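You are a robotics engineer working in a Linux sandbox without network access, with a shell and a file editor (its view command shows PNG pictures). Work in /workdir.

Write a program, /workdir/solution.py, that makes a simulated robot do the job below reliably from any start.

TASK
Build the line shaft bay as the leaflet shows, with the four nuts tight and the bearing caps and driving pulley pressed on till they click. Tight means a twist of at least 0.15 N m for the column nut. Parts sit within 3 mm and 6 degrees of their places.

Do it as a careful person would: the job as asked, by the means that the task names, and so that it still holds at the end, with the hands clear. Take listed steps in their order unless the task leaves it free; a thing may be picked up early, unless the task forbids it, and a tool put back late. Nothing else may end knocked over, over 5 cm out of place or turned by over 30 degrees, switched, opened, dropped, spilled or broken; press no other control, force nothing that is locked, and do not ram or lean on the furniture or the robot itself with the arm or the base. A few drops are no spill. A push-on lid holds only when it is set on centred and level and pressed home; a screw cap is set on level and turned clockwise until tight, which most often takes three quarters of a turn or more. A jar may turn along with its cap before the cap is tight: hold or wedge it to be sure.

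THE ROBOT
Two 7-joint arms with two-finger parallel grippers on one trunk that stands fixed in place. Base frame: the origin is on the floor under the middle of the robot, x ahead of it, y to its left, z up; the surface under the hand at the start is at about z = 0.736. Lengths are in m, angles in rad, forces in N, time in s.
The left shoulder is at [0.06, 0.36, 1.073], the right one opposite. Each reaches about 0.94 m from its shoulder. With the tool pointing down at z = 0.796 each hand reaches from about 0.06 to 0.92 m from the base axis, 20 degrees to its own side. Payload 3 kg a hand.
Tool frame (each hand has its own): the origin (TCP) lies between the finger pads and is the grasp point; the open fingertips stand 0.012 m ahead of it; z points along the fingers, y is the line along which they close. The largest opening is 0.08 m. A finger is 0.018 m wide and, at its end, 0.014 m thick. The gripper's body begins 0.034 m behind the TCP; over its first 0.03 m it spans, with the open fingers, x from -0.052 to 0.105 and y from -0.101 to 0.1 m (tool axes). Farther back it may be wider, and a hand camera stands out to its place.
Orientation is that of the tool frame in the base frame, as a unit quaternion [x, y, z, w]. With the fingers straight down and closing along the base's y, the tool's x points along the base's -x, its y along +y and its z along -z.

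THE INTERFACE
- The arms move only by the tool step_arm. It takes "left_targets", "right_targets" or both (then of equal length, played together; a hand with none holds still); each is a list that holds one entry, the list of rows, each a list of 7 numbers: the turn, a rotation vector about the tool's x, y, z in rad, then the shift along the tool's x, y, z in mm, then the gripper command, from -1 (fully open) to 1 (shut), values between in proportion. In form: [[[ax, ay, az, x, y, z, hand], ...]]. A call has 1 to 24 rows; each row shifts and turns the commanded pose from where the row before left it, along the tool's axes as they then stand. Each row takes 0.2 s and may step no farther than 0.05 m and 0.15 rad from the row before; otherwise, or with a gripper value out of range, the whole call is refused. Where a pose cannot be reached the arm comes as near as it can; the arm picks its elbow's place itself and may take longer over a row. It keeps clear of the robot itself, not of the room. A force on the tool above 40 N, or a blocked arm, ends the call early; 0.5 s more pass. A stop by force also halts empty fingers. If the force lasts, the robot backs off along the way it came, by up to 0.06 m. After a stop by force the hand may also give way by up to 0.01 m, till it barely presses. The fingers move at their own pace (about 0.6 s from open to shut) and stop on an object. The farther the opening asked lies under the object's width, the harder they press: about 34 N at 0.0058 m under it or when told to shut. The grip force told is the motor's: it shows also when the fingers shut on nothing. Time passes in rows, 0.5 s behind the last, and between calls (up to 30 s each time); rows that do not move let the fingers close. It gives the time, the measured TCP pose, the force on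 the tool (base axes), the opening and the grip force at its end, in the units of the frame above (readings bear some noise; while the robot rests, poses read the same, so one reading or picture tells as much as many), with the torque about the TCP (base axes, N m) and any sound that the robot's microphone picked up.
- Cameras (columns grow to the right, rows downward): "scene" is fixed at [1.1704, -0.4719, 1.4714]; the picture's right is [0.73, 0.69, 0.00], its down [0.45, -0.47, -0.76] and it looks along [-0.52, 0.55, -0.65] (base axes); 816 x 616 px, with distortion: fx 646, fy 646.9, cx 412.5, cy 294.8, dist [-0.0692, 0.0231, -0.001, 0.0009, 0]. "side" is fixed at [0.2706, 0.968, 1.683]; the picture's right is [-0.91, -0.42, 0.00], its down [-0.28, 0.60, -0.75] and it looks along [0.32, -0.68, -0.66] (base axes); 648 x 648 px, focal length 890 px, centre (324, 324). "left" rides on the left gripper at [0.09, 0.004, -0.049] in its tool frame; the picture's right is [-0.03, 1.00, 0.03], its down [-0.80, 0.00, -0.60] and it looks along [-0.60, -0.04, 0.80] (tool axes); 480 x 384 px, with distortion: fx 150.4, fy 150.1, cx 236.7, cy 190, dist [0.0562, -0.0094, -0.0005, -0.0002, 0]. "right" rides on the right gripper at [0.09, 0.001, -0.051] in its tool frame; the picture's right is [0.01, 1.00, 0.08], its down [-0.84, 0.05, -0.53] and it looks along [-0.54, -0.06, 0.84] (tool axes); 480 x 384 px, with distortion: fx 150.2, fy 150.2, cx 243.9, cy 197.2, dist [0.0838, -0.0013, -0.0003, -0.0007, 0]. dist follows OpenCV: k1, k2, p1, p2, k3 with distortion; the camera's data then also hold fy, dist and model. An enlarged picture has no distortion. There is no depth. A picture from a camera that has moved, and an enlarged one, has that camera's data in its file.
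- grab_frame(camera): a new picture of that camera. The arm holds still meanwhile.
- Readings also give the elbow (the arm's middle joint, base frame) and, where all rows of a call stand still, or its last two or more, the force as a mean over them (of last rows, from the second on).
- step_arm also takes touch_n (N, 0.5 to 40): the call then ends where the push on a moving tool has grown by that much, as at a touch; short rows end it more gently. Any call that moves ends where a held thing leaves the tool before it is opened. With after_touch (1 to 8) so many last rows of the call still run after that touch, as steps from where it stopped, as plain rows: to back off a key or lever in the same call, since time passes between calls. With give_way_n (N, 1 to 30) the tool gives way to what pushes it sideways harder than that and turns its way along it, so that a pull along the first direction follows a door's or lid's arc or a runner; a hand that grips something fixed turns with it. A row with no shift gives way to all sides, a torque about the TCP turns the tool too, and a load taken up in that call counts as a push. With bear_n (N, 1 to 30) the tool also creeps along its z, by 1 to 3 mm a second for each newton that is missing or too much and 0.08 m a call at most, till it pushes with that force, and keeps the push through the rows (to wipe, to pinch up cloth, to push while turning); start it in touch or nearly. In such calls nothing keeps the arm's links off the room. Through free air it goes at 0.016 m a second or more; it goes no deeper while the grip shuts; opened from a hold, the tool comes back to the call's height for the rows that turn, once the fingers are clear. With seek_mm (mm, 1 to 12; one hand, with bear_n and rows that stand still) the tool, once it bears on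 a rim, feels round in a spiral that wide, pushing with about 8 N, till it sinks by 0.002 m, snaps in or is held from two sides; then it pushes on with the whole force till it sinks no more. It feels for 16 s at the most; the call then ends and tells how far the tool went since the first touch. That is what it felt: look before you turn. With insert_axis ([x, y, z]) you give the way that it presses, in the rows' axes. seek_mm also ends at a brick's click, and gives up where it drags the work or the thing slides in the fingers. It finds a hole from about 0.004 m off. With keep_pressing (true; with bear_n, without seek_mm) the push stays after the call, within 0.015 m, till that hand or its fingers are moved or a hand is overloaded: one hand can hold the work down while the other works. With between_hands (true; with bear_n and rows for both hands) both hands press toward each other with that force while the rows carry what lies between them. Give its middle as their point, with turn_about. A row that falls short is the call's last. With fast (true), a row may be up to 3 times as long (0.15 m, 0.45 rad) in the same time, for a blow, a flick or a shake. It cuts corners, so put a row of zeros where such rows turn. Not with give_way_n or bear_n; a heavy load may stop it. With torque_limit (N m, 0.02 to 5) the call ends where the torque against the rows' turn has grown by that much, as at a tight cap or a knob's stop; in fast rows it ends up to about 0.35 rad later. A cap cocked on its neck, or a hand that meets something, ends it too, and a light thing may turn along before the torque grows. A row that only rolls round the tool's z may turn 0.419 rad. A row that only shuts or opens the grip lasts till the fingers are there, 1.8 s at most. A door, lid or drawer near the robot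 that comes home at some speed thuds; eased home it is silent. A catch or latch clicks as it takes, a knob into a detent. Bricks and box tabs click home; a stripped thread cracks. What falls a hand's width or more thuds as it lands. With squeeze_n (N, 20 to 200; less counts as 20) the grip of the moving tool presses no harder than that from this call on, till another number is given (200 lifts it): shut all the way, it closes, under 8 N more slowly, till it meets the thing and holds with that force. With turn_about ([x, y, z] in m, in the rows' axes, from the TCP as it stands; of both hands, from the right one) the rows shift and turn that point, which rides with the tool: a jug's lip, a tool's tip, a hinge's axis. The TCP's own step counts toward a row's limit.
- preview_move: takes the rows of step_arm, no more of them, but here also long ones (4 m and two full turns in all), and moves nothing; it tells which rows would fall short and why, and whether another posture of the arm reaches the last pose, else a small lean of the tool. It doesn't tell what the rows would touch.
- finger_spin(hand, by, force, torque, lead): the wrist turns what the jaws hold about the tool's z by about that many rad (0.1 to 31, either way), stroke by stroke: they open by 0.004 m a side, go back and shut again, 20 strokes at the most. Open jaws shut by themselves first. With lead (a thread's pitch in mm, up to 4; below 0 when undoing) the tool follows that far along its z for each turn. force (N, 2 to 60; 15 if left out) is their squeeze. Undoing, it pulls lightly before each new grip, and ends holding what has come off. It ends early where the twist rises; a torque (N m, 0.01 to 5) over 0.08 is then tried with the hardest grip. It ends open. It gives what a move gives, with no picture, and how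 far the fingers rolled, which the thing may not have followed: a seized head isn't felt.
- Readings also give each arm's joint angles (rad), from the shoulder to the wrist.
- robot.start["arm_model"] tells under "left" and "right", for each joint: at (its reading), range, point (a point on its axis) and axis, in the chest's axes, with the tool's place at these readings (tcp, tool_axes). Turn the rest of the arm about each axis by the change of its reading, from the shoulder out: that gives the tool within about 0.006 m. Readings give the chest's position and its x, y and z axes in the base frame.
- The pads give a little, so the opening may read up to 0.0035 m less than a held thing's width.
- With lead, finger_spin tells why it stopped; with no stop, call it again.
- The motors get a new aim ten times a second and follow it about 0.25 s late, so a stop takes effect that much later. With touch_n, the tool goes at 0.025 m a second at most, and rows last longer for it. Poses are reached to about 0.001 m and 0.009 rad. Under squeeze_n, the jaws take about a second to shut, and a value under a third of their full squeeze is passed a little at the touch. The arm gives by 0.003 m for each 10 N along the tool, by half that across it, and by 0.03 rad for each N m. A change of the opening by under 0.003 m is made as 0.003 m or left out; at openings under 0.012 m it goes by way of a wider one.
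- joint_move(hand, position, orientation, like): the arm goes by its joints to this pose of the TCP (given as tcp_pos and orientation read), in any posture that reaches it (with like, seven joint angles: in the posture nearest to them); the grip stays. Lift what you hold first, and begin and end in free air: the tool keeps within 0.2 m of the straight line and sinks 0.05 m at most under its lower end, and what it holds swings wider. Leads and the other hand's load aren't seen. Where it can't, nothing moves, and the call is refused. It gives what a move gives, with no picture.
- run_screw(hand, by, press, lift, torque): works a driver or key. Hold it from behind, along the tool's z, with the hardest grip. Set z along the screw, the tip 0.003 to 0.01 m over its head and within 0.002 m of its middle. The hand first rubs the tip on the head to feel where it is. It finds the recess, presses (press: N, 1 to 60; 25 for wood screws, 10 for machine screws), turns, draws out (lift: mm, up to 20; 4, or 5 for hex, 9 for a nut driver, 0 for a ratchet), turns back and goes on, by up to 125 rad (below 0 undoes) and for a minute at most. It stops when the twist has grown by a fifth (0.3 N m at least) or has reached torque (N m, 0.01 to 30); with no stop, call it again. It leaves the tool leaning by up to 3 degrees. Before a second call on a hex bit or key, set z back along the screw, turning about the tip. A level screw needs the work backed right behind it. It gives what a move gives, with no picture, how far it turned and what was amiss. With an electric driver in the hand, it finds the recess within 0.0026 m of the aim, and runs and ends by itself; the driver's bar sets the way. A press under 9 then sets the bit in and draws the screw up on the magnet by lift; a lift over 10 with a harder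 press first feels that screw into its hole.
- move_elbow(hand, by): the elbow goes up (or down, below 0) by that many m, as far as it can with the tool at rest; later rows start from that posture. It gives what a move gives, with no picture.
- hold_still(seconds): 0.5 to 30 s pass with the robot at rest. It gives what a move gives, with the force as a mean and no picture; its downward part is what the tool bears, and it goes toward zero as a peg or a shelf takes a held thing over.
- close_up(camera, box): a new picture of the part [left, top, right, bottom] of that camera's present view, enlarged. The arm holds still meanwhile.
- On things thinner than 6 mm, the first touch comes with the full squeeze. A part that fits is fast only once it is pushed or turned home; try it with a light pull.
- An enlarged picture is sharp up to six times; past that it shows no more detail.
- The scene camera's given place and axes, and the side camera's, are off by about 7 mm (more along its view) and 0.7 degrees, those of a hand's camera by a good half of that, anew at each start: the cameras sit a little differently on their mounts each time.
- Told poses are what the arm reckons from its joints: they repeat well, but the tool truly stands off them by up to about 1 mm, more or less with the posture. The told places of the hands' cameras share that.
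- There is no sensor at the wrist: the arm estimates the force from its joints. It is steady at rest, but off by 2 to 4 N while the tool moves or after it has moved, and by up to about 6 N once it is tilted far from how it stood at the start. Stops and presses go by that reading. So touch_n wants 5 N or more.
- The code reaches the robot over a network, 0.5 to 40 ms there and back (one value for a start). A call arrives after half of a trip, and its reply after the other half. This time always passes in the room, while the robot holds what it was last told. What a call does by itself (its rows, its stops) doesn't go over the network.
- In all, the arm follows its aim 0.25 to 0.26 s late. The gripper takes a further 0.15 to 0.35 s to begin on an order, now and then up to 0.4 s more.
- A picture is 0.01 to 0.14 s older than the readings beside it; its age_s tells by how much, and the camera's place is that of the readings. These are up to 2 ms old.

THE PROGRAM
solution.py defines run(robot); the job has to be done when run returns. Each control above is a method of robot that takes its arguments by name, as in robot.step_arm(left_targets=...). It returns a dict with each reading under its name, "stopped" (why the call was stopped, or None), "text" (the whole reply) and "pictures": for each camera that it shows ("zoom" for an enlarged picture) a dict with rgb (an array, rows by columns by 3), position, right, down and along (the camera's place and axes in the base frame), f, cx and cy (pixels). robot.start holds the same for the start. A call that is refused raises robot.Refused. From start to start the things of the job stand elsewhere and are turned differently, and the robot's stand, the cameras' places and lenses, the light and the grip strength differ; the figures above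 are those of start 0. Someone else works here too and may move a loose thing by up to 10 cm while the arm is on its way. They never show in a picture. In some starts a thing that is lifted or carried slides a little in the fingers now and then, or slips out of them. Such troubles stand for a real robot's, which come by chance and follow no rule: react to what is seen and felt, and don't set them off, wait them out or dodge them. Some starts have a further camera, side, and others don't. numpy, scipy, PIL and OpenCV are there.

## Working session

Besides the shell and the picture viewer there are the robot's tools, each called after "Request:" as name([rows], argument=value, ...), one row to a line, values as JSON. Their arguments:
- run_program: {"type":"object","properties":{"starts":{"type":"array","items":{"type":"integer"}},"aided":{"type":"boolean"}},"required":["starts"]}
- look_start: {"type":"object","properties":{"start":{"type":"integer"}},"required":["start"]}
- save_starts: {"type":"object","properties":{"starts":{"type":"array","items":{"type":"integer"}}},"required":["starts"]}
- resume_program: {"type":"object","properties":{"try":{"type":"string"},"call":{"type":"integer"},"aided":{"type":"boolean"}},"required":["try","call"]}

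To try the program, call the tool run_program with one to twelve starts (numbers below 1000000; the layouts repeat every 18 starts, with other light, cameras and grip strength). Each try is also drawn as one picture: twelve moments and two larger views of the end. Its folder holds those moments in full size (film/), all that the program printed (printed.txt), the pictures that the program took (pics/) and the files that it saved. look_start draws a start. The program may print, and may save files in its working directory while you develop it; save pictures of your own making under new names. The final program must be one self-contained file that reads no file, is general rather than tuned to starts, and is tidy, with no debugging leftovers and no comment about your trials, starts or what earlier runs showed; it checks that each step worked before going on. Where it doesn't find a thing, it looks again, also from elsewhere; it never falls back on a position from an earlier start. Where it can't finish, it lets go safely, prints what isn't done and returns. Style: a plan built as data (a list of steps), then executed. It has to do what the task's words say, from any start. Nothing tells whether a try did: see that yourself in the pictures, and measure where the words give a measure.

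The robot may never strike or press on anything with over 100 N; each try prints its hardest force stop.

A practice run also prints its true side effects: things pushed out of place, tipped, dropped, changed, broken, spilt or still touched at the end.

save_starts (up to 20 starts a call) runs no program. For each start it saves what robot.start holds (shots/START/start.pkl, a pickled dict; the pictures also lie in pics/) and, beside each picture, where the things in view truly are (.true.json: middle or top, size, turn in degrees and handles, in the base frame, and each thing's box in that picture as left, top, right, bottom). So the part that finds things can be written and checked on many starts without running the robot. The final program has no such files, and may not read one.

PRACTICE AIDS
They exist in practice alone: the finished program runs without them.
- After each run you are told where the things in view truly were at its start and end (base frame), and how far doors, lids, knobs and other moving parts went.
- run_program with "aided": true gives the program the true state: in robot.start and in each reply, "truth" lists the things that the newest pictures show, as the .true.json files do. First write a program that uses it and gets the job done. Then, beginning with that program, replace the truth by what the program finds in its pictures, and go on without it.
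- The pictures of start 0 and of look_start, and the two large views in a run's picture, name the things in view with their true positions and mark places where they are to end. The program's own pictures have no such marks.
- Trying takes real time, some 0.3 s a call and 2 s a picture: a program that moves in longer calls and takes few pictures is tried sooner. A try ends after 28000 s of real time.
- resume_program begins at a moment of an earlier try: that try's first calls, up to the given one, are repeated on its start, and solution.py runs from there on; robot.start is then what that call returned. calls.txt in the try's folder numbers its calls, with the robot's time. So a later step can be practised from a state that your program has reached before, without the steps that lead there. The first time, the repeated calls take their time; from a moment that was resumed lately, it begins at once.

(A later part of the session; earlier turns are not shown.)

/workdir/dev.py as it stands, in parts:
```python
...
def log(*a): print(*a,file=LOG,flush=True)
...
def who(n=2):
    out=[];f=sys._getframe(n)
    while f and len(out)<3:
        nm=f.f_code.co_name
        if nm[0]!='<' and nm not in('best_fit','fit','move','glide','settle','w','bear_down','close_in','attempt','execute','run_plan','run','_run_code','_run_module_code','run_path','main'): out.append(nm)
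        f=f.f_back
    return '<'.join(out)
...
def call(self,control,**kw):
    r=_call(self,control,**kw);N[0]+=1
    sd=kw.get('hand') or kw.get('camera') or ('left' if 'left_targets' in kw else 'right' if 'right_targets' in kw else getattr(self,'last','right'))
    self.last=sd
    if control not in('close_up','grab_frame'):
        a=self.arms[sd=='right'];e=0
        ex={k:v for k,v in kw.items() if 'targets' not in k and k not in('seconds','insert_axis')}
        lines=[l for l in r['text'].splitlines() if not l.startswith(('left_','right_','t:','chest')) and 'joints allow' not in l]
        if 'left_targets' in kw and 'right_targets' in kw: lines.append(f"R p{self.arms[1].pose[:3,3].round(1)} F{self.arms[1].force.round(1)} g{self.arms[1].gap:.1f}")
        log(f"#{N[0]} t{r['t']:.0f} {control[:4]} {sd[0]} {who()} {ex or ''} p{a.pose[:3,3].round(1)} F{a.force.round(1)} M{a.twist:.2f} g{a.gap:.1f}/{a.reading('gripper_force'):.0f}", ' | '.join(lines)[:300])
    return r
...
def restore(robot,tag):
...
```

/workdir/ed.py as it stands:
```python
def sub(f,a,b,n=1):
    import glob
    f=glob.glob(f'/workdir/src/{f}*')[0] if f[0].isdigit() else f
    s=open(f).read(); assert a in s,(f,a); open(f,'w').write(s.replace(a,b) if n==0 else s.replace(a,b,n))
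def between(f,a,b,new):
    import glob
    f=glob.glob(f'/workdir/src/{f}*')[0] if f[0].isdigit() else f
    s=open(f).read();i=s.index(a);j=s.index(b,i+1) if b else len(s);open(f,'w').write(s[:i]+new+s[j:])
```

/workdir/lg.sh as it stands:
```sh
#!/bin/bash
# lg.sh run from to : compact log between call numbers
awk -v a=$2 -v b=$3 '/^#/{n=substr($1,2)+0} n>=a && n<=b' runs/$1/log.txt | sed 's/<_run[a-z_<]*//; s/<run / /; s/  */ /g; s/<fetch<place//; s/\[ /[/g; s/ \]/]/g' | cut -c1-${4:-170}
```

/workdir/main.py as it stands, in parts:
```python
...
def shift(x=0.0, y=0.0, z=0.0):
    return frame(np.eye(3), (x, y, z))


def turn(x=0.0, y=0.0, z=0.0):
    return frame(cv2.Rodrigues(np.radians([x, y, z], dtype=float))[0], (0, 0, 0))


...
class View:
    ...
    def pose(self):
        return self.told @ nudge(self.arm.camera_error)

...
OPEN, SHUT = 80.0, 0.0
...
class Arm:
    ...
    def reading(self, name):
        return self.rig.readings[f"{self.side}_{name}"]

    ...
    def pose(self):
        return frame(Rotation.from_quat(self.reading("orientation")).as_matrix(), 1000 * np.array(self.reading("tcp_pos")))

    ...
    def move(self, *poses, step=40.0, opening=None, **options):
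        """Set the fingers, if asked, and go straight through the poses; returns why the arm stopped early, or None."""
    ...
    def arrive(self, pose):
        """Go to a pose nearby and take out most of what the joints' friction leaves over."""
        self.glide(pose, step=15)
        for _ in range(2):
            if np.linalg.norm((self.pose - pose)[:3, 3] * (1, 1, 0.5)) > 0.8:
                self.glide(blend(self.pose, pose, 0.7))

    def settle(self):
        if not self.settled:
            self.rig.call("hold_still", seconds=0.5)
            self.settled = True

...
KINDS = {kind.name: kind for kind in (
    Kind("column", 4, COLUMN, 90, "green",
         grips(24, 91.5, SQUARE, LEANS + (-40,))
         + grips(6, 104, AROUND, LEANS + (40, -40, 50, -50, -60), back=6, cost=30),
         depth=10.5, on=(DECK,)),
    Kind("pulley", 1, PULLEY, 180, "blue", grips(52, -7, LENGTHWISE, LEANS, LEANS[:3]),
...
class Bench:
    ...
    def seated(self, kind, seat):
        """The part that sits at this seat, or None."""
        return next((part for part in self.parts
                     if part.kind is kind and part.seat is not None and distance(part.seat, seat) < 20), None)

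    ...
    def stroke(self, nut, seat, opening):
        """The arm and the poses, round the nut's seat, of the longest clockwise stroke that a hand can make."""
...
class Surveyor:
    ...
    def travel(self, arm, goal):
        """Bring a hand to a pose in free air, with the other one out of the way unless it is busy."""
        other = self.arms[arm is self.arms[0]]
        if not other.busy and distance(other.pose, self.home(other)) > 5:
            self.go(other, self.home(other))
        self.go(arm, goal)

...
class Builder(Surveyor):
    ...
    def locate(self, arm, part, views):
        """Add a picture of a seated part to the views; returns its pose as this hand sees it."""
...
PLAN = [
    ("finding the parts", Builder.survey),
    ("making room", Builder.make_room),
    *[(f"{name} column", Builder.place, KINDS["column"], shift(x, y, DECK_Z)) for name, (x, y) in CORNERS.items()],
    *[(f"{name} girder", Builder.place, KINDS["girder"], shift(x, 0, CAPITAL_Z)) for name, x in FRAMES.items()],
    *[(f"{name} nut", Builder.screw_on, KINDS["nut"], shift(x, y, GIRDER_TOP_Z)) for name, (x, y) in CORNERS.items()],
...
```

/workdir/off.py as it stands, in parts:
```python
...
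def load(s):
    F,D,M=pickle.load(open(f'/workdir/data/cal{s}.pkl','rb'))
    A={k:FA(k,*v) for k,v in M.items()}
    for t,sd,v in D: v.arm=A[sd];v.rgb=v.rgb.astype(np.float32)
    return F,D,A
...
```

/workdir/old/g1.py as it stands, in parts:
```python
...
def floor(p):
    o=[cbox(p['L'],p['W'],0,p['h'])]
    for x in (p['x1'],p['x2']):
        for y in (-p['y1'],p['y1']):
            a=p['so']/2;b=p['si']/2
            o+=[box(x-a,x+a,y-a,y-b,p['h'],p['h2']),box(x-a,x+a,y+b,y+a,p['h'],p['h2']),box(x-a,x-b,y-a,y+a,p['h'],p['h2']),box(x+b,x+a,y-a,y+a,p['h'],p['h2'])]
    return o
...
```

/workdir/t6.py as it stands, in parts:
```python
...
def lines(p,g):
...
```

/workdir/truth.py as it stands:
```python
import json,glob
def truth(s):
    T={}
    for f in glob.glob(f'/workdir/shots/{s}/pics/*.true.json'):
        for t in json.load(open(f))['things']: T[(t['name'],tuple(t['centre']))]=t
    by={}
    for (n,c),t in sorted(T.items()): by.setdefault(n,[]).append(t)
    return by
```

```bash
cd /workdir && grep -n "=====" runs/020_start9/log.txt | tail -6; grep "saved" runs/020_start9/log.txt | tail -6; ./lg.sh 020_start9 683 700 150;  ./lg.sh 020_start9 800 828 150
```

```text
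665:===== 11 near right nut
747:===== 12 left bearing
783:===== 13 right bearing
843:===== 14 line shaft
878:===== 15 left cap
926:===== 16 right cap
== saved 11 call 599 real 565
== saved 12 call 667 real 692
== saved 13 call 699 real 717
== saved 14 call 753 real 759
== saved 15 call 791 real 783
== saved 16 call 831 real 814
#684 t916 step l go<travel<place p[700.5 244. 952.1] F[-0.8 0.6 -2.6] M0.02 g31.6/43 
#685 t918 step l go<travel<place p[754.8 18.1 952.8] F[0. 1.9 -1.8] M-0.02 g31.6/43 
#686 t919 hold l look<sight_floor<place p[755.8 18.8 953.2] F[0. 1.2 -1.3] M0.00 g31.6/44 
 fit231 sight_floor<place DECK met 0.72 len 730 x [-1.39 0.73 0. 0. 0. 0.07]
 fit232 sight_seat<place GIRDER met 0.61 len 215 x [1.11 0.9 -0.12 0. 0. 0.]
#689 t921 step l place p[725. 14.2 912.5] F[0.6 0.8 -0.4] M0.04 g31.6/43 
#690 t922 hold l sight_held<place p[724.9 13.7 912.5] F[-0.4 0.4 -1.3] M0.00 g31.6/43 
 fit233 sight_held<place BEARING met 0.86 len 273 x [0.24 -0.02 0.2 0.06 0.26 0.01]
 fit234 sight_seat<place GIRDER met 0.65 len 375 x [1.48 0.85 -0.52 0. 0. 0.]
#693 t923 step l arrive<place p[725. 12.9 904.4] F[-0.5 1. -1.1] M0.07 g31.6/43 
#694 t924 step l place {'touch_n': 7} p[726.2 12.9 897.3] F[-1.2 1. 3.9] M0.04 g31.6/42 
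#695 t925 step l place {'bear_n': 12} p[726.1 13.1 895.4] F[-0.7 0.7 8.] M0.14 g31.6/43 
#696 t927 step l release<place p[726. 13.1 895.4] F[-0.9 1. 0.4] M0.09 g38.6/0 
#697 t928 step l release<place p[726. 13.2 936.2] F[-0.3 1. -1.6] M0.07 g38.6/0 
#698 t929 hold l look<inspect<place p[726. 13. 936.] F[-0.1 0.8 -1.5] M0.07 g38.6/0 
 fit235 inspect<place BEARING met 0.75 len 291 x [0.52 -0.07 0.48 -0.99 0.05 -0.14]
== saved 13 call 699 real 717
===== 13 right bearing
#700 t931 step l go<travel<take p[736.3 154.1 936.6] F[0. 0.1 -1.] M-0.04 g38.6/0 
#800 t1032 step l take p[690.2 113. 780.6] F[0.1 0.2 0.8] M-0.05 g54.6/0 
#801 t1033 hold l look<sight<take p[690.2 113.3 781.] F[0.3 0.4 1.1] M-0.05 g54.6/0 
 fit265 sight<take<fetch CAP met 0.81 len 388 x [0.06 -0.03 0.09 0. 0. -0.05]
#803 t1034 step l arrive<take<fetch p[690.8 112.4 745.6] F[-0.8 0.6 0.] M0.04 g54.6/0 
#804 t1036 step l take p[690.5 113.4 745.7] F[0.4 0.7 -0.2] M-0.03 g32.4/44 
#805 t1037 step l take p[690.5 113.5 771.4] F[-0.5 0.7 -2.3] M-0.06 g32.4/44 
#806 t1038 hold l sight_held<take<fetch p[690.3 113.5 770.9] F[-0.5 0.6 -2.3] M-0.09 g32.4/43 
 fit266 sight_held<take<fetch CAP met 0.89 len 147 x [-0.02 0.08 -0.04 -0.02 0.13 0.04]
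#808 t1039 step l go<travel<place p[690.1 113.9 967.1] F[0.7 0.3 -1.8] M0.05 g32.4/43 
#809 t1042 step l go<travel<place p[755.9 19.3 968.] F[0.1 0.8 -0.9] M0.08 g32.4/44 
#810 t1042 hold l look<sight_floor<place p[756.1 19.8 968.] F[0.2 0.8 -0.8] M0.03 g32.4/43 
 fit267 sight_floor<place<snap_on DECK met 0.72 len 622 x [-1.44 0.63 0. 0. 0. 0.06]
 fit268 sight_seat<place<snap_on BEARING met 0.88 len 268 x [1.47 0.84 -0.32 0. 0. 0.]
#813 t1045 step l place<snap_on p[725.6 12.2 927.6] F[-0.7 1.7 -1.4] M0.00 g32.4/43 
#814 t1046 hold l sight_held<place<snap_on p[725.6 12.2 927.5] F[-0.7 1.8 -1.7] M-0.01 g32.4/43 
 fit269 sight_held<place<snap_on CAP met 0.87 len 147 x [0.33 -0.31 -0.18 -0.05 -0.02 0.02]
 fit270 sight_seat<place<snap_on BEARING met 0.86 len 515 x [1.46 0.81 -0.31 0. 0. 0.]
#817 t1047 step l arrive<place<snap_on p[725.6 13. 918.9] F[-1.2 1.2 -0.4] M0.05 g32.4/43 
#818 t1048 step l place<snap_on {'touch_n': 7} p[725.4 12.9 910.7] F[-0.9 0.4 1.8] M-0.03 g32.4/44 
#819 t1049 step l place<snap_on {'bear_n': 12} p[726.1 12.4 910.2] F[-1.3 1.8 9.5] M-0.02 g32.4/43 
#820 t1050 step l release<place<snap_on p[725.9 12.4 910.2] F[-0.3 1.4 0.] M-0.08 g39.5/0 
#821 t1051 step l release<place<snap_on p[725. 12.8 949.1] F[-1.1 1. -0.6] M-0.05 g39.5/0 
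#822 t1052 hold l look<inspect<place p[725. 12.6 949.2] F[-1. 0.9 -0.5] M-0.04 g39.5/0 
 fit271 inspect<place<snap_on CAP met 0.92 len 194 x [0.27 -0.22 -0. 0.15 0.35 0.24]
#824 t1053 step l go<travel<snap_on p[724.9 12.9 962.4] F[-0.4 0. -1.5] M0.08 g39.5/0 
#825 t1055 step l go<travel<snap_on p[724.6 13. 964.] F[0. 0.4 -0.2] M-0.01 g39.5/0 
#826 t1056 hold l look<locate<snap_on p[724.4 14. 964.2] F[0.6 0.3 -0.5] M-0.11 g39.5/0 
 fit272 locate<snap_on CAP met 0.89 len 216 x [1.21 -1.19 0.03 0. 0. 0.]
 fit273 locate<snap_on CAP met 0.89 len 216 x [1.25 -1.23 1.97 0. 0. 0.]
 fit274 locate<snap_on CAP met 0.24 len 192 x [-0.15 -0.12 -0.03 0. 0. 0.]
 fit275 locate<snap_on CAP met 0.32 len 201 x [0.11 0.68 -2.27 0. 0. 0.]
 fit276 locate<snap_on CAP met 0.89 len 216 x [1.18 -1.16 -1.91 0. 0. 0.]
#828 t1057 step l snap_on p[724.4 14.1 964.1] F[0.5 0.3 -0.4] M-0.11 g0.0/34 
```

View /workdir/runs/020_start9/film.png

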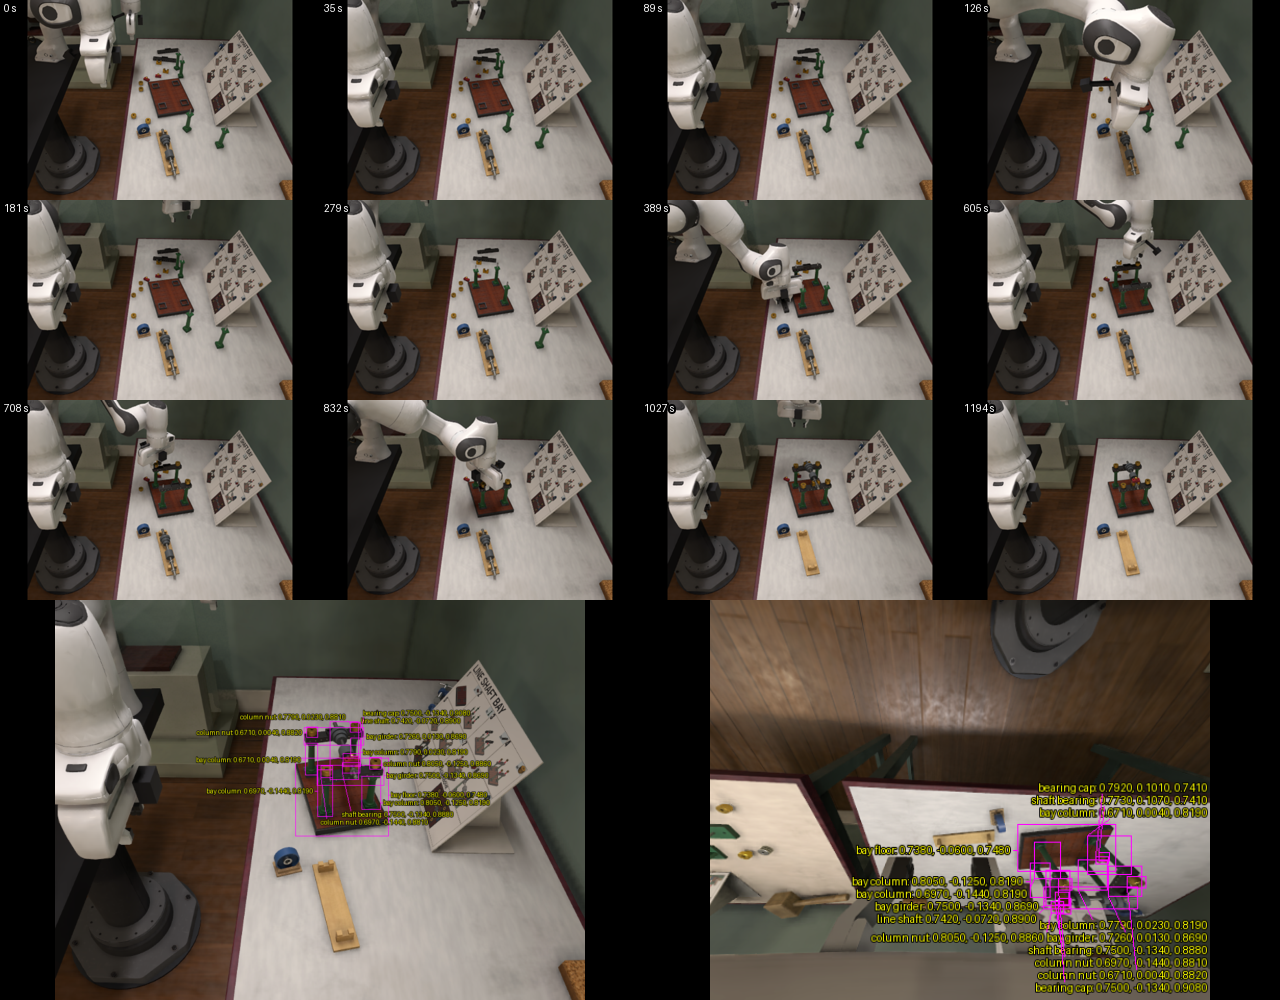

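```bash
cd /workdir && ./lg.sh 020_start9 829 880 150 | grep -v "hold\|fit2[78][0-9] sight<"; ./lg.sh 020_start9 778 790 150 | grep -v hold
```

```text
#829 t1058 step l arrive<snap_on p[725.6 12.9 935.4] F[-0.1 0.7 -0.3] M0.08 g0.0/34 
#830 t1059 step l snap_on {'bear_n': 20} p[726.1 11.6 932.1] F[-2.1 2.7 13.7] M-0.02 g0.0/34 heard: snap
#831 t1060 step l snap_on p[724.8 13.7 955.1] F[0.3 1.2 -2.] M-0.03 g0.0/34 
== saved 16 call 831 real 814
===== 16 right cap
#832 t1061 step l go<travel<take p[724.6 14. 1043.1] F[0.2 0.5 -1.] M0.05 g0.0/33 
#833 t1065 step l go<travel<take p[399.5 429.6 1042.1] F[-0.1 -0.1 -0.6] M0.05 g0.0/33 
#834 t1068 step r go<travel<take p[624.3 83.6 1045.5] F[0. 0. 1.1] M0.14 g17.5/0 
#835 t1070 step r go<travel<take p[622.8 84.1 830.1] F[0.4 0. 1.7] M0.29 g17.5/0 
#836 t1071 step r take p[622.9 84.1 829.9] F[-0.5 0.9 1.3] M0.12 g37.5/0 
#839 t1073 step r take p[625.4 84.5 785.1] F[-1.3 0. 2.5] M0.20 g37.5/0 
#842 t1076 step r arrive<take<fetch p[624.6 85.4 750.4] F[-0.6 1.2 1.6] M0.27 g37.5/0 
#843 t1077 step r take p[624.5 85.3 750.3] F[-0.6 -0.7 1.5] M0.10 g15.0/44 
#844 t1078 step r take p[624.7 85.1 775.5] F[0.2 0.6 0.8] M-0.01 g15.0/43 
 fit281 sight_held<take<fetch CAP met 0.88 len 128 x [0.32 -0.27 0.29 -0.03 0.19 0.06]
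#847 t1081 step r go<travel<place p[625. 84.3 972.2] F[-0.1 -0.4 1.8] M0.09 g15.0/43 
#848 t1083 step r go<travel<place p[745.4 -103.5 972.] F[-1.1 0.9 1.9] M0.22 g15.0/43 
 fit282 sight_floor<place<snap_on DECK met 0.87 len 591 x [1.19 -0.56 0. 0. 0. -0.03]
 fit283 sight_seat<place<snap_on BEARING met 0.90 len 232 x [0.76 0.19 0.93 0. 0. 0.]
#852 t1085 step r place<snap_on p[751.4 -134.2 932.1] F[0.3 -1.1 1.6] M0.31 g15.0/43 
 fit284 sight_held<place<snap_on CAP met 0.91 len 126 x [-0.41 0.25 -0.1 -0.06 0.18 0.2]
 fit285 sight_seat<place<snap_on BEARING met 0.84 len 349 x [0.52 -0.45 1.79 0. 0. 0.]
#856 t1087 step r arrive<place<snap_on p[749.6 -135.3 925.7] F[-1.6 -1.3 1.2] M0.04 g15.0/43 
#857 t1088 step r place<snap_on {'touch_n': 7} p[750. -134.9 916.9] F[0.7 -0.4 1.7] M0.29 g15.0/43 
#858 t1089 step r place<snap_on {'bear_n': 12} p[750.2 -135. 913.9] F[-3.4 -1.5 8.5] M0.23 g15.0/43 heard: snap
#859 t1091 step r release<place<snap_on p[750. -135.2 913.9] F[0. -0.1 2.] M0.22 g23.0/0 
#860 t1092 step r release<place<snap_on p[750.8 -134.3 955.4] F[0.7 -0.2 2.2] M0.19 g23.0/0 
 fit286 inspect<place<snap_on CAP met 0.90 len 166 x [0.04 -0.02 -2.92 0.29 0.13 0.04]
!! right cap: the cap is 2.9 mm off its seat
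#863 t1094 step r go<travel<take p[750.5 -135. 989.6] F[-0.7 -0.6 1.9] M0.05 g23.0/0 
#864 t1098 step r go<travel<take p[751. -134.6 990.1] F[-0.1 -0.7 1.] M0.04 g23.0/0 
#865 t1099 step r take p[751. -134.6 990.1] F[0. -0.7 1.1] M0.04 g55.0/0 
#868 t1101 step r take p[749.8 -134.5 945.2] F[2.3 -0.7 1.1] M0.05 g55.0/0 
 fit290 sight<take<fetch CAP met 0.91 len 378 x [0.03 0.36 -0.61 0. 0. 0.04]
#871 t1103 step r arrive<take<fetch p[751.2 -134.3 909.4] F[0.1 -0.3 1.7] M0.28 g55.0/0 
#872 t1105 step r take p[750.9 -134.7 908.8] F[0.4 0.7 2.2] M0.15 g32.4/42 
#873 t1106 step r take p[750.8 -134.5 934.2] F[0.4 0.9 -3.] M-0.22 g32.6/42 
 fit291 sight_held<take<fetch CAP met 0.52 len 146 x [-0.26 0.23 -0.16 -0.05 0.53 0.06]
 fit292 sight_held<take<fetch CAP met 0.79 len 149 x [0.85 0.16 -0.51 -0.08 0.57 0.09]
 fit293 sight_held<take<fetch CAP met 0.79 len 149 x [0.85 0.16 -0.44 -0.09 -0.75 0.08]
 fit294 sight_held<take<fetch CAP met 0.79 len 149 x [0.82 0.16 -0.56 -0.08 1.99 0.1]
#876 t1108 step r go<travel<place p[751.1 -134.4 966.8] F[-0.2 1.8 -2.1] M0.19 g32.7/43 
#877 t1109 step r go<travel<place p[721.6 -141.8 968.] F[1.7 0.5 -2.1] M0.12 g32.6/43 
 fit295 sight_floor<place<snap_on DECK met 0.69 len 624 x [0.39 -0.51 0. 0. 0. -0.]
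 fit296 sight_seat<place<snap_on BEARING met 0.13 len 279 x [-0.34 0.68 0.18 0. 0. 0.]
!! right cap: the seat of the cap is not to be seen
 fit259 sight_held<place SHAFT met 0.72 len 470 x [0.25 -0.09 0.01 0. 0.13 0.1]
 fit260 sight_seat<place BEARING met 0.68 len 471 x [0.64 -0.84 1.38 0. 0. 0.26]
#784 t1011 step r arrive<place p[737.3 -62.3 915.9] F[2.1 0.2 0.3] M0.16 g9.5/43 
#785 t1013 step r place {'touch_n': 7} p[738.9 -62.9 893.3] F[0.8 -0.4 2.5] M0.09 g9.5/43 
#786 t1014 step r place {'bear_n': 12} p[738.8 -62.5 892.4] F[2.7 -0.8 5.8] M0.08 g9.5/43 
#787 t1016 step r release<place p[738.8 -62.6 892.4] F[1.3 -0.3 1.5] M0.25 g17.5/0 
#788 t1017 step r release<place p[738. -62.6 933.4] F[-0.3 -0.3 0.9] M0.17 g17.5/0 
 fit261 inspect<place SHAFT met 0.73 len 228 x [0.74 0.14 -0.01 -0.87 -0.13 -0.52]
== saved 15 call 791 real 783
===== 15 left cap
```

```bash
cd /workdir && ./lg.sh 020_start9 738 753 150 | grep -v hold; for r in 0 2 7 9; do echo start $r; grep -h "sight_seat\|inspect\|=====" runs/020_start$r/log.txt | grep -v "^#" | awk '/=====/{printf "\n%s %s: ",$2,$NF;next} {s=$0; sub(/.*x \[/,"",s); sub(/\]/,"",s); split(s,a," "); printf "%s%.2f(%.1f %.1f %.1f) ",($2~/inspect/?"I":""),$5,a[1],a[2],a[3]}' | cut -c1-150; done
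```

```text
#738 t975 step r go<travel<place p[556.4 -0.5 952.7] F[0.4 0.2 -0.4] M0.05 g31.6/43 
#739 t979 step r go<travel<place p[719.4 -137.8 952.4] F[0.5 0.3 -0.4] M0.12 g31.6/43 
 fit247 sight_floor<place DECK met 0.78 len 729 x [1.74 -0.77 0. 0. 0. -0.04]
 fit248 sight_seat<place GIRDER met 0.66 len 208 x [0.64 -1.13 0.36 0. 0. 0.]
#743 t981 step r place p[750.5 -135.3 913.3] F[1.3 0.4 0.7] M0.09 g31.6/43 
 fit249 sight_held<place BEARING met 0.82 len 255 x [0.31 -0.06 0.12 -0.06 0.23 0.07]
 fit250 sight_seat<place GIRDER met 0.66 len 361 x [0.58 -1.05 0.29 0. 0. 0.]
#747 t983 step r arrive<place p[750.6 -134.6 905.4] F[0.5 -0.1 -0.1] M0.15 g31.6/43 
#748 t984 step r place {'touch_n': 7} p[750.7 -134.6 898.1] F[-1.8 -0.2 5.3] M0.11 g31.6/43 
#749 t985 step r place {'bear_n': 12} p[750.7 -134.6 897.4] F[-3.6 -2.1 10.5] M0.20 g31.6/43 
#750 t987 step r release<place p[750.6 -134.6 897.3] F[0.3 -0.6 0.6] M0.17 g38.6/0 
#751 t988 step r release<place p[750.6 -135. 936.] F[0.2 -0.1 0.8] M-0.10 g38.6/0 
 fit251 inspect<place BEARING met 0.89 len 274 x [0.19 0.32 1.85 -0.04 -0.02 0.37]
== saved 14 call 753 real 759
===== 14 line shaft
start 0

0 parts: 
1 room: 
2 column: 0.80(-0.6 -0.3 1.1) 0.77(-0.6 -0.1 1.3) I0.63(-0.4 -0.2 1.1) 
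3 column: 0.83(0.1 -0.7 1.2) 0.83(0.1 -0.8 1.3) I0.70(-0.4 0.2 1.3) 
4 column: 0.81(-0.1 0.1 -0.1) 0.79(-0.0 0.1 0.1) I0.65(-0.1 -0.2 0.6) 
5 column: 0.76(-0.3 1.0 -0.2) 0.52(-0.1 0.1 0.3) I0.61(-0.2 0.1 -0.1) 
6 girder: 0.53(-0.9 -0.7 1.0) 0.38(-0.6 -0.8 1.8) I0.72(0.7 0.2 -0.7) 
7 girder: 0.49(0.7 -0.4 0.8) 0.35(0.6 -0.4 0.7) I0.76(-0.0 -0.2 0.2) 
8 nut: 0.65(-0.3 0.3 2.0) 0.62(-0.3 0.4 2.1) I0.67(0.1 0.3 -1.2) 
9 nut: 0.72(0.1 0.0 0.4) 0.66(0.1 0.1 0.2) I0.75(-0.0 -0.4 -0.4) 
10 nut: 0.55(0.1 0.3 0.5) 0.60(-0.2 0.2 1.0) I0.83(-0.1 0.3 -0.8) 
11 nut: 0.52(-0.8 0.3 0.3) 0.57(-0.8 0.2 0.2) I0.71(-0.1 -0.2 -0.6) 
12 bearing: 0.64(0.9 1.3 -0.1) 0.66(0.8 1.3 0.1) I0.76(0.3 0.0 1.1) 
13 bearing: 0.46(1.5 0.6 0.1) 0.48(1.4 0.6 0.3) I0.88(-0.4 0.1 0.1) 
14 shaft: 
start 2

0 parts: 
1 room: 
2 column: 0.85(-1.0 0.7 0.9) 0.75(-1.0 0.8 1.1) I0.68(0.0 -0.1 1.6) 
3 column: 0.86(0.0 -0.1 0.3) 0.75(-0.1 -0.2 0.5) I0.60(-0.3 -0.4 0.5) 
4 column: 0.62(-0.1 -0.1 -0.1) 0.57(-0.1 0.4 -0.3) I0.64(0.0 -0.1 1.1) 
5 column: 0.91(-0.4 -0.1 -0.1) 0.81(-0.4 -0.9 -0.0) I0.71(-0.3 0.3 0.2) 
6 girder: 0.65(-0.7 -0.3 1.2) 0.42(-0.4 -0.3 1.0) I0.79(-0.2 -0.6 -0.9) 
7 girder: 0.59(0.0 0.1 0.6) 0.44(-0.1 -0.3 1.2) I0.78(0.2 -0.4 -1.1) 
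8 nut: 0.52(-0.5 0.9 0.9) 0.52(-0.3 1.0 0.6) I0.86(-0.3 -0.1 -1.1) 
9 nut: 0.68(0.3 0.4 0.4) 0.61(0.1 -0.2 0.6) I0.88(0.1 0.1 0.0) 
10 nut: 0.66(0.6 1.1 0.1) 0.69(0.5 1.1 0.1) I0.87(-0.2 -0.0 -1.0) 
11 nut: 0.64(-0.1 0.4 -0.4) 0.57(-0.3 0.2 0.2) I0.86(0.0 0.1 0.3) 
12 bearing: 0.72(1.3 1.1 0.1) 0.74(1.3 1.2 0.3) I0.80(0.1 -0.1 2.0) 
13 bearing: 0.62(1.6 1.1 0.4) 0.61(1.4 1.2 0.6) I0.82(0.1 -0.1 0.2) 
14 shaft: 0.80(-0.1 1.0 0.0) 0.61(-0.3 0.3 0.1) I0.74(0.6 -0.2 0.1) 
15 cap: 0.85(2.1 0.7 0.6) 0.73(1.5 1.0 1.2) I0.94(0.5 -0.1 -0.8) 
16 cap: 0.86(0.9 0.9 0.5) 0.76(0.1 1.1 1.2) I0.91(0.2 -0.4 -0.7) 
17 pulley: 0.49(1.0 0.6 0.3) 0.49(1.0 0.6 0.3) 0.79(2.1 1.0 -0.4) 0.00(0.0 0.0 0.0) 0.45(0.7 0.7 0.2) 0.45(0.7 0.7 0.2) 0.77(2.3 0.8 -0.4) 0.00(0.0 0.
start 7

0 parts: 
1 room: 
2 column: 0.82(-0.1 -0.1 -0.1) 0.74(-0.5 0.0 -0.4) I0.60(-0.1 -0.1 1.3) 
3 column: 0.80(-0.0 0.2 -0.6) 0.77(0.1 0.3 -0.8) I0.68(-0.5 -0.0 1.2) 
4 column: 0.77(-0.1 0.1 0.1) 0.80(-0.2 0.1 -0.1) I0.59(-0.2 -0.3 0.5) 
5 column: 
start 9

0 parts: 
1 room: 
2 column: 0.78(-0.0 -0.2 0.3) 0.78(0.2 -0.3 -0.3) I0.62(0.2 0.1 -0.2) 
3 column: 0.82(0.0 0.0 -0.7) 0.71(-0.1 -0.1 -0.4) I0.67(-0.1 -0.2 0.1) 
4 column: 0.74(0.5 0.2 -0.4) 0.81(0.4 0.2 -0.3) I0.63(0.5 -0.1 0.2) 
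5 column: 0.70(-0.1 0.2 -0.5) 0.75(0.1 0.4 -0.8) I0.60(-0.2 0.3 1.6) 
6 girder: 0.47(0.1 0.2 0.5) 0.38(-0.0 0.7 0.1) I0.76(0.1 0.1 -0.5) 
7 girder: 0.57(-0.3 -0.2 0.7) 0.34(0.2 -0.1 0.3) I0.75(0.2 0.2 -0.7) 
8 nut: 0.63(-1.2 0.4 1.3) 0.55(-0.4 0.5 -0.2) I0.83(0.0 0.1 -0.1) 
9 nut: 0.73(-0.1 -0.3 0.1) 0.65(-0.0 0.1 -0.7) I0.78(-0.4 0.1 -0.1) 
10 nut: 0.52(-0.2 0.5 -0.1) 0.58(0.5 1.1 -1.1) I0.89(-0.2 -0.1 0.1) 
11 nut: 0.66(-0.6 0.7 0.3) 0.63(-0.6 1.4 -0.4) I0.75(-0.3 -0.1 -0.9) 
12 bearing: 0.61(1.1 0.9 -0.1) 0.65(1.5 0.8 -0.5) I0.75(0.5 -0.1 0.5) 
13 bearing: 0.66(0.6 -1.1 0.4) 0.66(0.6 -1.1 0.3) I0.89(0.2 0.3 1.9) 
14 shaft: 0.88(0.3 0.4 0.5) 0.68(0.6 -0.8 1.4) I0.73(0.7 0.1 -0.0) 
15 cap: 0.88(1.5 0.8 -0.3) 0.86(1.5 0.8 -0.3) I0.92(0.3 -0.2 -0.0) 
16 cap: 0.90(0.8 0.2 0.9) 0.84(0.5 -0.5 1.8) I0.90(0.0 -0.0 -2.9) 0.13(-0.3 0.7 0.2) 0.12(-2.1 -0.2 0.5) 0.11(-1.4 0.1 0.3) 0.12(-1.1 -0.2 0.2) 
```

```bash
cd /workdir && ./lg.sh 020_start0 793 796 150;  ./lg.sh 020_start0 464 480 150 | grep -v hold; ./lg.sh 020_start2 985 1022 150 | grep -v hold; cat montage.py
```

```text
#793 t1207 step r go<travel<place p[746.6 -15. 954.6] F[0. 0. -3.8] M0.12 g9.5/34 right hand out of reach, approached as far as the arm can: row 1 (ro
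#794 t1208 hold r look<sight_floor<place p[746.6 -15. 954.6] F[0.3 0. -3.8] M0.12 g9.5/34 
 fit238 sight_floor<place DECK met 0.36 len 756 x [-0. -0.29 0. 0. 0. 0.37]
!! line shaft: the bay floor is not where it was
#796 t1209 step r let_go<recover p[746.1 -16.3 967.4] F[1.8 0.6 -3.7] M0.08 g9.5/34 right hand out of reach, approached as far as the arm can: row 2 (
#464 t628 step r go<travel<take p[560. 60. 831.3] F[0.1 0.1 -0.2] M0.16 g12.9/0 
#465 t630 step r take p[559.1 60.7 831.3] F[1. -0.1 -0.8] M0.20 g46.0/0 
 fit142 sight<take<fetch NUT met 0.11 len 81 x [-0.13 -0.1 -0.07 0. 0. 0.]
!! far right nut: the nut is not where it was
#468 t633 step r let_go<recover p[559.3 61. 870.7] F[0.3 0.1 -1.2] M0.04 g54.0/0 
#469 t634 step r go<travel<stands p[559.6 60.4 1044.3] F[0.3 0.5 -1.2] M0.11 g54.0/0 
#470 t638 step r go<travel<stands p[398.9 -429.7 1045.7] F[0.5 1.1 -1.] M0.06 g54.0/0 
#471 t642 step l go<travel<stands p[639.3 130.6 1044.6] F[-0.1 1.5 -0.1] M-0.20 g32.7/0 
#472 t642 step l go<travel<stands p[639.5 129.9 1035.6] F[-1.2 2. 0.1] M-0.07 g32.7/0 
#473 t644 step l stands<find_parts<recover p[639.9 130. 1035.7] F[-1.2 1.8 0.1] M0.00 g80.2/0 
 fit143 identify<scan<find_parts NUT met 0.64 len 79 x [0.38 -0.22 -0.08 0. 0. 0.]
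#477 t647 step l go<travel<take p[639.9 130.1 1044.6] F[0. 2.1 0.8] M-0.15 g80.2/0 
#478 t651 step l go<travel<take p[400.9 429.2 1044.3] F[-1. -0.8 -0.8] M-0.30 g80.2/0 
#479 t654 step r go<travel<take p[558.3 -1.8 1047.7] F[-0.4 -0.6 -1.7] M0.02 g54.0/0 
#480 t656 step r go<travel<take p[555.2 -0.3 831.] F[-0.8 0.3 0.9] M0.04 g54.0/0 
#986 t1481 step l snap_on p[811.6 71.4 966.9] F[2.2 1.2 0.1] M-0.26 g0.0/22 
#987 t1482 step l arrive<snap_on p[812.7 71.9 940.1] F[1.2 -0.2 -1.] M-0.04 g0.0/22 
#988 t1483 step l snap_on {'bear_n': 20} p[813.5 71. 937.8] F[-0.2 1.5 11.7] M0.02 g0.0/22 
#989 t1484 step l snap_on {'bear_n': 28} p[812.8 70.7 936.4] F[-2.4 2. 23.6] M-0.03 g0.0/22 heard: snap
#990 t1485 step l snap_on p[812.6 71.7 948.8] F[2.3 0.1 -0.6] M-0.14 g0.0/22 
== saved 17 call 990 real 1289
===== 17 driving pulley
#991 t1486 step l go<travel<touch_end p[812.7 71.7 953.6] F[1.5 -0.6 -1.4] M-0.31 g0.0/22 
#992 t1487 step l go<travel<touch_end p[751.4 266.2 952.9] F[1.4 -0.1 -0.6] M-0.11 g0.0/22 
#993 t1488 step l touch_end<press_on p[752. 267.1 952.7] F[1.6 -0.2 -1.] M-0.08 g0.0/22 
 fit288 sight_seat<touch_end<press_on SHAFT met 0.49 len 46 x [1.03 0.62 0.29 0. 0. 0.]
#996 t1490 step l touch_end<press_on p[752.7 260.6 922.9] F[1.6 0.4 -0.7] M0.01 g0.0/22 
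 fit289 sight_seat<touch_end<press_on SHAFT met 0.49 len 46 x [1.03 0.62 0.29 0. 0. 0.]
#999 t1492 step l touch_end<press_on p[758.6 245. 902.9] F[0.2 1.9 0.2] M-0.08 g0.0/22 
#1000 t1493 step l arrive<touch_end<press_on p[760.7 237.5 903.2] F[1.3 1.1 -1.8] M-0.19 g0.0/22 
#1001 t1496 step r go<travel<take p[638.3 -101. 1044.7] F[-1.4 -2. 0.7] M-0.19 g17.5/0 
#1002 t1498 step r go<travel<take p[641.4 -102.4 850.9] F[-0.4 -0.8 1.8] M-0.04 g17.5/0 
#1003 t1499 step r take<fetch<slide_on p[641.5 -102.9 851.1] F[-0.9 -1.9 1.5] M-0.02 g73.7/0 
 fit290 sight<take<fetch PULLEY met 0.72 len 222 x [0.24 -0.12 -0.38 0. 0. 0.21]
 fit291 sight<take<fetch PULLEY met 0.72 len 222 x [0.24 -0.12 -0.38 0. 0. -2.74]
 fit292 sight<take<fetch PULLEY met 0.72 len 222 x [0.24 0.87 -0.37 0. 0. 3.17]
#1006 t1501 step r take<fetch<slide_on p[640.8 -102. 805.7] F[-1.2 -0.2 1.7] M-0.08 g73.7/0 
 fit293 sight<take<fetch PULLEY met 0.71 len 441 x [-0.04 -0.18 0.42 0. 0. 0.05]
#1009 t1504 step r arrive<take<fetch p[640.2 -101.6 771.1] F[-1.4 0.3 2.4] M-0.02 g73.7/0 
#1010 t1504 step r arrive<take<fetch p[641.3 -102.5 771.2] F[-0.9 -0.3 3.] M-0.05 g73.7/0 
#1011 t1506 step r take<fetch<slide_on p[640.8 -102.9 771.] F[-1.8 0.1 1.4] M-0.08 g51.0/28 
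#1012 t1507 step r take<fetch<slide_on p[641.5 -103.4 795.9] F[-2. -0.3 1.] M-0.25 g51.0/28 
 fit294 sight_held<take<fetch PULLEY met 0.84 len 202 x [-0.08 -0.16 -0.21 0.02 0.15 -0.05]
#1015 t1510 step r go<travel<slide_on p[640.6 -103. 967.8] F[-1.2 -0.1 -0.7] M-0.25 g51.0/28 
#1016 t1512 step r go<travel<slide_on p[835. -7. 967.6] F[-1.1 1.5 -1.] M-0.08 g51.0/28 
 fit295 sight_seat<slide_on<press_on SHAFT met 0.79 len 47 x [2.14 1.02 -0.37 0. 0. 0.]
#1019 t1514 step r slide_on<press_on p[831.6 6.2 935.2] F[-1. -0.1 -1.] M0.10 g51.0/28 
 fit296 sight_seat<slide_on<press_on SHAFT met 0.00 len 0 x [0. 0. 0. 0. 0. 0.]
!! driving pulley: the seat of the pulley is not to be seen
#1022 t1518 step l let_go<recover p[760.7 237.9 943.2] F[1.1 0. -1.2] M-0.10 g8.1/0 
import sys,cv2,numpy as np
def mont(files,out,cols,scale=1):
    ims=[cv2.imread(f) for f in files]
    ims=[cv2.resize(i,None,fx=scale,fy=scale,interpolation=cv2.INTER_AREA if scale<1 else cv2.INTER_CUBIC) for i in ims]
    h=max(i.shape[0] for i in ims);w=max(i.shape[1] for i in ims)
    rows=(len(ims)+cols-1)//cols
    M=np.zeros((rows*h,cols*w,3),np.uint8)
    for k,i in enumerate(ims):
        M[k//cols*h:k//cols*h+i.shape[0],k%cols*w:k%cols*w+i.shape[1]]=i
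    cv2.imwrite(out,M)
if __name__=='__main__':
    mont(sys.argv[4:],sys.argv[1],int(sys.argv[2]),float(sys.argv[3]))
```

```bash
cd /workdir && python - <<'E'
import cv2,numpy as np
r='runs/020_start2/ov/'
a=np.hstack([cv2.imread(r+'289.jpg'),cv2.imread('runs/020_start0/ov/238.jpg')]);b=np.hstack([cv2.imread(r+'295.jpg'),cv2.imread(r+'296.jpg')[:,-cv2.imread(r+'295.jpg').shape[1]:],cv2.imread(r+'294.jpg')])
print(a.shape,b.shape);M=np.vstack([a,b]);cv2.imwrite('v/a.png',cv2.resize(M,None,fx=1400/M.shape[1],fy=1400/M.shape[1]))
E
grep -c "out of reach" runs/020_start*/log.txt; grep -h "out of reach" runs/020_start0/log.txt | cut -c1-420 | head -5; python - <<'E'
import re
for s in (0,2,7,9):
    print(s,sorted(set(re.findall(r'#\d+ t\d+ step (\w \S+) .*out of reach',open(f'/workdir/runs/020_start{s}/log.txt').read()))))
E
```

```text
(384, 1440, 3) (384, 1440, 3)
runs/020_start0/log.txt:15
runs/020_start2/log.txt:0
runs/020_start7/log.txt:0
runs/020_start9/log.txt:0
#792 t1206 step r go<travel<place  p[746.7 -14.8 954.3] F[ 0.   0.  -3.7] M0.12 g9.5/34 right hand out of reach, approached as far as the arm can: row 6 (row 6: joint 1 at its end (1 is at the shoulder); short by 0.013 m and 0.017 rad)
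#793 t1207 step r go<travel<place  p[746.6 -15.  954.6] F[ 0.   0.  -3.8] M0.12 g9.5/34 right hand out of reach, approached as far as the arm can: row 1 (row 1: joint 1 at its end (1 is at the shoulder); short by 0.027 m and 0.035 rad)
#796 t1209 step r let_go<recover<_run_code  p[746.1 -16.3 967.4] F[ 1.8  0.6 -3.7] M0.08 g9.5/34 right hand out of reach, approached as far as the arm can: row 2 (row 2: joint 1 at its end (1 is at the shoulder); short by 0.007 m and 0.0 rad)
#839 t1258 step r go<travel<place  p[748.3 -15.1 954.4] F[ 0.1 -0.1 -3.8] M0.04 g9.5/34 right hand out of reach, approached as far as the arm can: row 6 (row 6: joint 1 at its end (1 is at the shoulder); short by 0.014 m and 0.017 rad)
#840 t1259 step r go<travel<place  p[747.8 -14.6 954.5] F[ 1.1 -0.8 -3.1] M0.06 g9.5/34 right hand out of reach, approached as far as the arm can: row 1 (row 1: joint 1 at its end (1 is at the shoulder); short by 0.027 m and 0.035 rad)
0 ['r go<travel<place', 'r let_go<recover<_run_code', 'r let_go<withdraw<_run_code']
2 []
7 []
9 []
```

View /workdir/v/a.png

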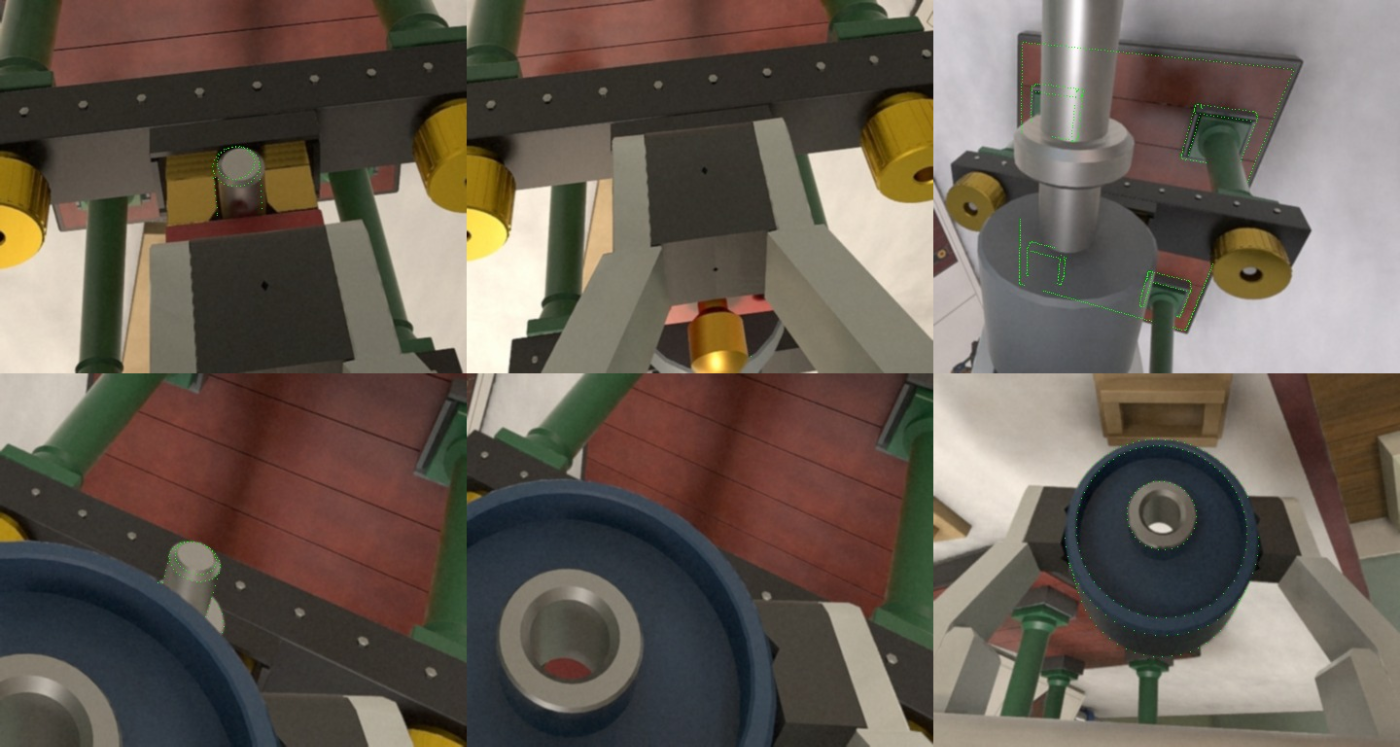

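```bash
cd /workdir && python - <<'E'
import pickle
st=pickle.load(open('shots/0/start.pkl','rb'))
for s in('left','right'):
    m=st['arm_model'][s]
    for k,v in m.items(): print(s,k,v)
E
sed -n 790,792p runs/020_start0/calls.txt | cut -c1-300; ./lg.sh 020_start0 770 792 110 | grep " r " | grep -v hold
```

```text
left at [0.07522, -0.20281, 0.06405, 2.26195, 0.01414, 1.08071, 0.13055]
left range [[-2.86234, 2.86234], [-1.72788, 1.72788], [-2.86234, 2.86234], [0.10472, 3.03687], [-2.86234, 2.86234], [-0.57596, 3.12414], [-3.64774, 2.07694]]
left point [[0.06, 0.36, 0.0], [0.06, 0.36, 0.0], [-0.0035, 0.3648, 0.3095], [0.0766, 0.3534, 0.3261], [0.4509, 0.3028, 0.2186], [0.4509, 0.3028, 0.2186], [0.5383, 0.2913, 0.1117]]
left axis [[0.0, 0.0, -1.0], [0.0752, 0.9972, 0.0], [0.2008, -0.0151, -0.9795], [0.1376, 0.9904, 0.0129], [-0.8753, 0.1155, 0.4696], [0.131, 0.9914, 0.0004], [-0.0013, -0.0002, 1.0]]
left slides [False, False, False, False, False, False, False]
left tcp [0.5384, 0.2914, 0.0117]
left tool_axes [[-1.0, 0.0009, -0.0013], [0.0009, 1.0, 0.0002], [0.0013, 0.0002, -1.0]]
right at [0.28327, 0.13038, 0.09826, 1.96332, -0.01396, 1.04877, 0.38921]
right range [[-2.86234, 2.86234], [-1.72788, 1.72788], [-2.86234, 2.86234], [0.10472, 3.03687], [-2.86234, 2.86234], [-0.57596, 3.12414], [-3.64774, 2.07694]]
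right point [[0.06, -0.36, 0.0], [0.06, -0.36, 0.0], [0.0994, -0.3485, 0.3133], [0.1753, -0.318, 0.3027], [0.5219, -0.1776, 0.1826], [0.5219, -0.1776, 0.1826], [0.6034, -0.1443, 0.0756]]
right axis [[0.0, 0.0, 1.0], [-0.2794, 0.9602, 0.0], [0.1248, 0.0363, 0.9915], [-0.3716, 0.9283, 0.0128], [0.8023, 0.328, -0.4988], [-0.3781, 0.9258, 0.0006], [-0.0004, 0.0005, -1.0]]
right slides [False, False, False, False, False, False, False]
right tcp [0.6033, -0.1442, -0.0244]
right tool_axes [[-1.0, 0.0015, 0.0004], [0.0015, 1.0, 0.0005], [-0.0004, 0.0005, -1.0]]
790 1202.8 s close_up
791 1204.3 s step_arm
792 1206.2 s step_arm
#776 t1192 step r go<travel<take p[776.7 -208.2 1045.3] F[1.3 1.4 -1.1] M0.04 g33.4/0 
#777 t1194 step r go<travel<take p[777.7 -206.6 849.5] F[1. -2.3 0.] M0.24 g33.4/0 
#778 t1194 step r take p[777.8 -206.7 849.5] F[1.1 -2.2 0.] M0.23 g33.4/0 
#781 t1197 step r take p[780. -207.4 806.] F[0.1 -0.5 0.5] M0.03 g33.4/0 
#784 t1199 step r arrive<take<fetch p[779.4 -206.8 769.8] F[1.4 0.3 0.5] M0.14 g33.4/0 
#785 t1200 step r take p[779.6 -207.8 769.7] F[-0.3 0.8 -0.9] M0.23 g9.5/34 
#786 t1202 step r take p[779.2 -207.2 794.2] F[0.8 0.8 -5.2] M0.13 g9.5/34 
#791 t1204 step r go<travel<place p[779.1 -208.2 954.1] F[0.8 0. -3.8] M0.13 g9.5/34 
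#792 t1206 step r go<travel<place p[746.7 -14.8 954.3] F[0. 0. -3.7] M0.12 g9.5/34 right hand out of reach, ap
```

```bash
cd /workdir && grep "saved 9 " runs/020_start{2,9}/log.txt; python - <<'E'
from ed import *
sub('dev.py',"""        log(f"#{N[0]} t""","""        if who().startswith('go'): lines.insert(0,'J'+str(np.round(a.reading('joint angles'),1)))
        log(f"#{N[0]} t""")
E
cat > solution.py <<'E'
import sys
sys.path.insert(0,'/workdir')
from dev import *
def run(robot):
    B=restore(robot,'9');b=B.bench;K=KINDS['nut'];seat=PLAN[8][3];nut=b.seated(K,seat)
    axis=shift(*(b.floor@seat)[:3,3]);arm,stroke=b.stroke(nut,axis,33)
    def ang():
        r=B.rig.call('grab_frame',camera=arm.side)
        return [t['yaw'] for t in r.get('truth',[]) if t['name']=='column nut' and np.linalg.norm(np.array(t['centre'][:2])*1000-axis[:2,3])<10]
    p0=stroke[len(stroke)//2]
    B.travel(arm,shift(z=25)@axis@p0);axis[:2,3]=B.locate(arm,nut,[])[:2,3];arm.arrive(axis@p0)
    P=lambda a:axis@turn(z=-a)@p0
    print(ang())
    for name,an in (('a',[7.5,15,22.5]),('b',[1.5,3,4.5,6]),('c',np.arange(.5,3.1,.5)),('d',[7,14,18,20,21,22,22.5,23,23.3,23.6])):
        o=[]
        for i in range(6):
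            arm.move(opening=SHUT);m0=arm.twist;arm.move(*map(P,an));m1=arm.twist;arm.settle();m2=arm.twist;arm.move(opening=33);m3=arm.twist;arm.move(P(0))
            o.append('%d,%d,%d,%d'%tuple(np.round(100*np.array([m0,m1,m2,m3]))))
        print(name,'  '.join(o),ang())
    arm.move(opening=SHUT);o=[]
    for i in range(20): arm.move(arm.pose@turn(z=-1.5));o.append(int(round(100*arm.twist)))
    print('undo',o,ang());o=[]
    for i in range(45): arm.move(arm.pose@turn(z=1.5));o.append(int(round(100*arm.twist)))
    print('redo',o,ang())
    arm.move(opening=33);arm.move(shift(z=40)@arm.pose)
E
```

```text
runs/020_start2/log.txt:== saved 9 call 419 real 355
runs/020_start9/log.txt:== saved 9 call 486 real 424
```

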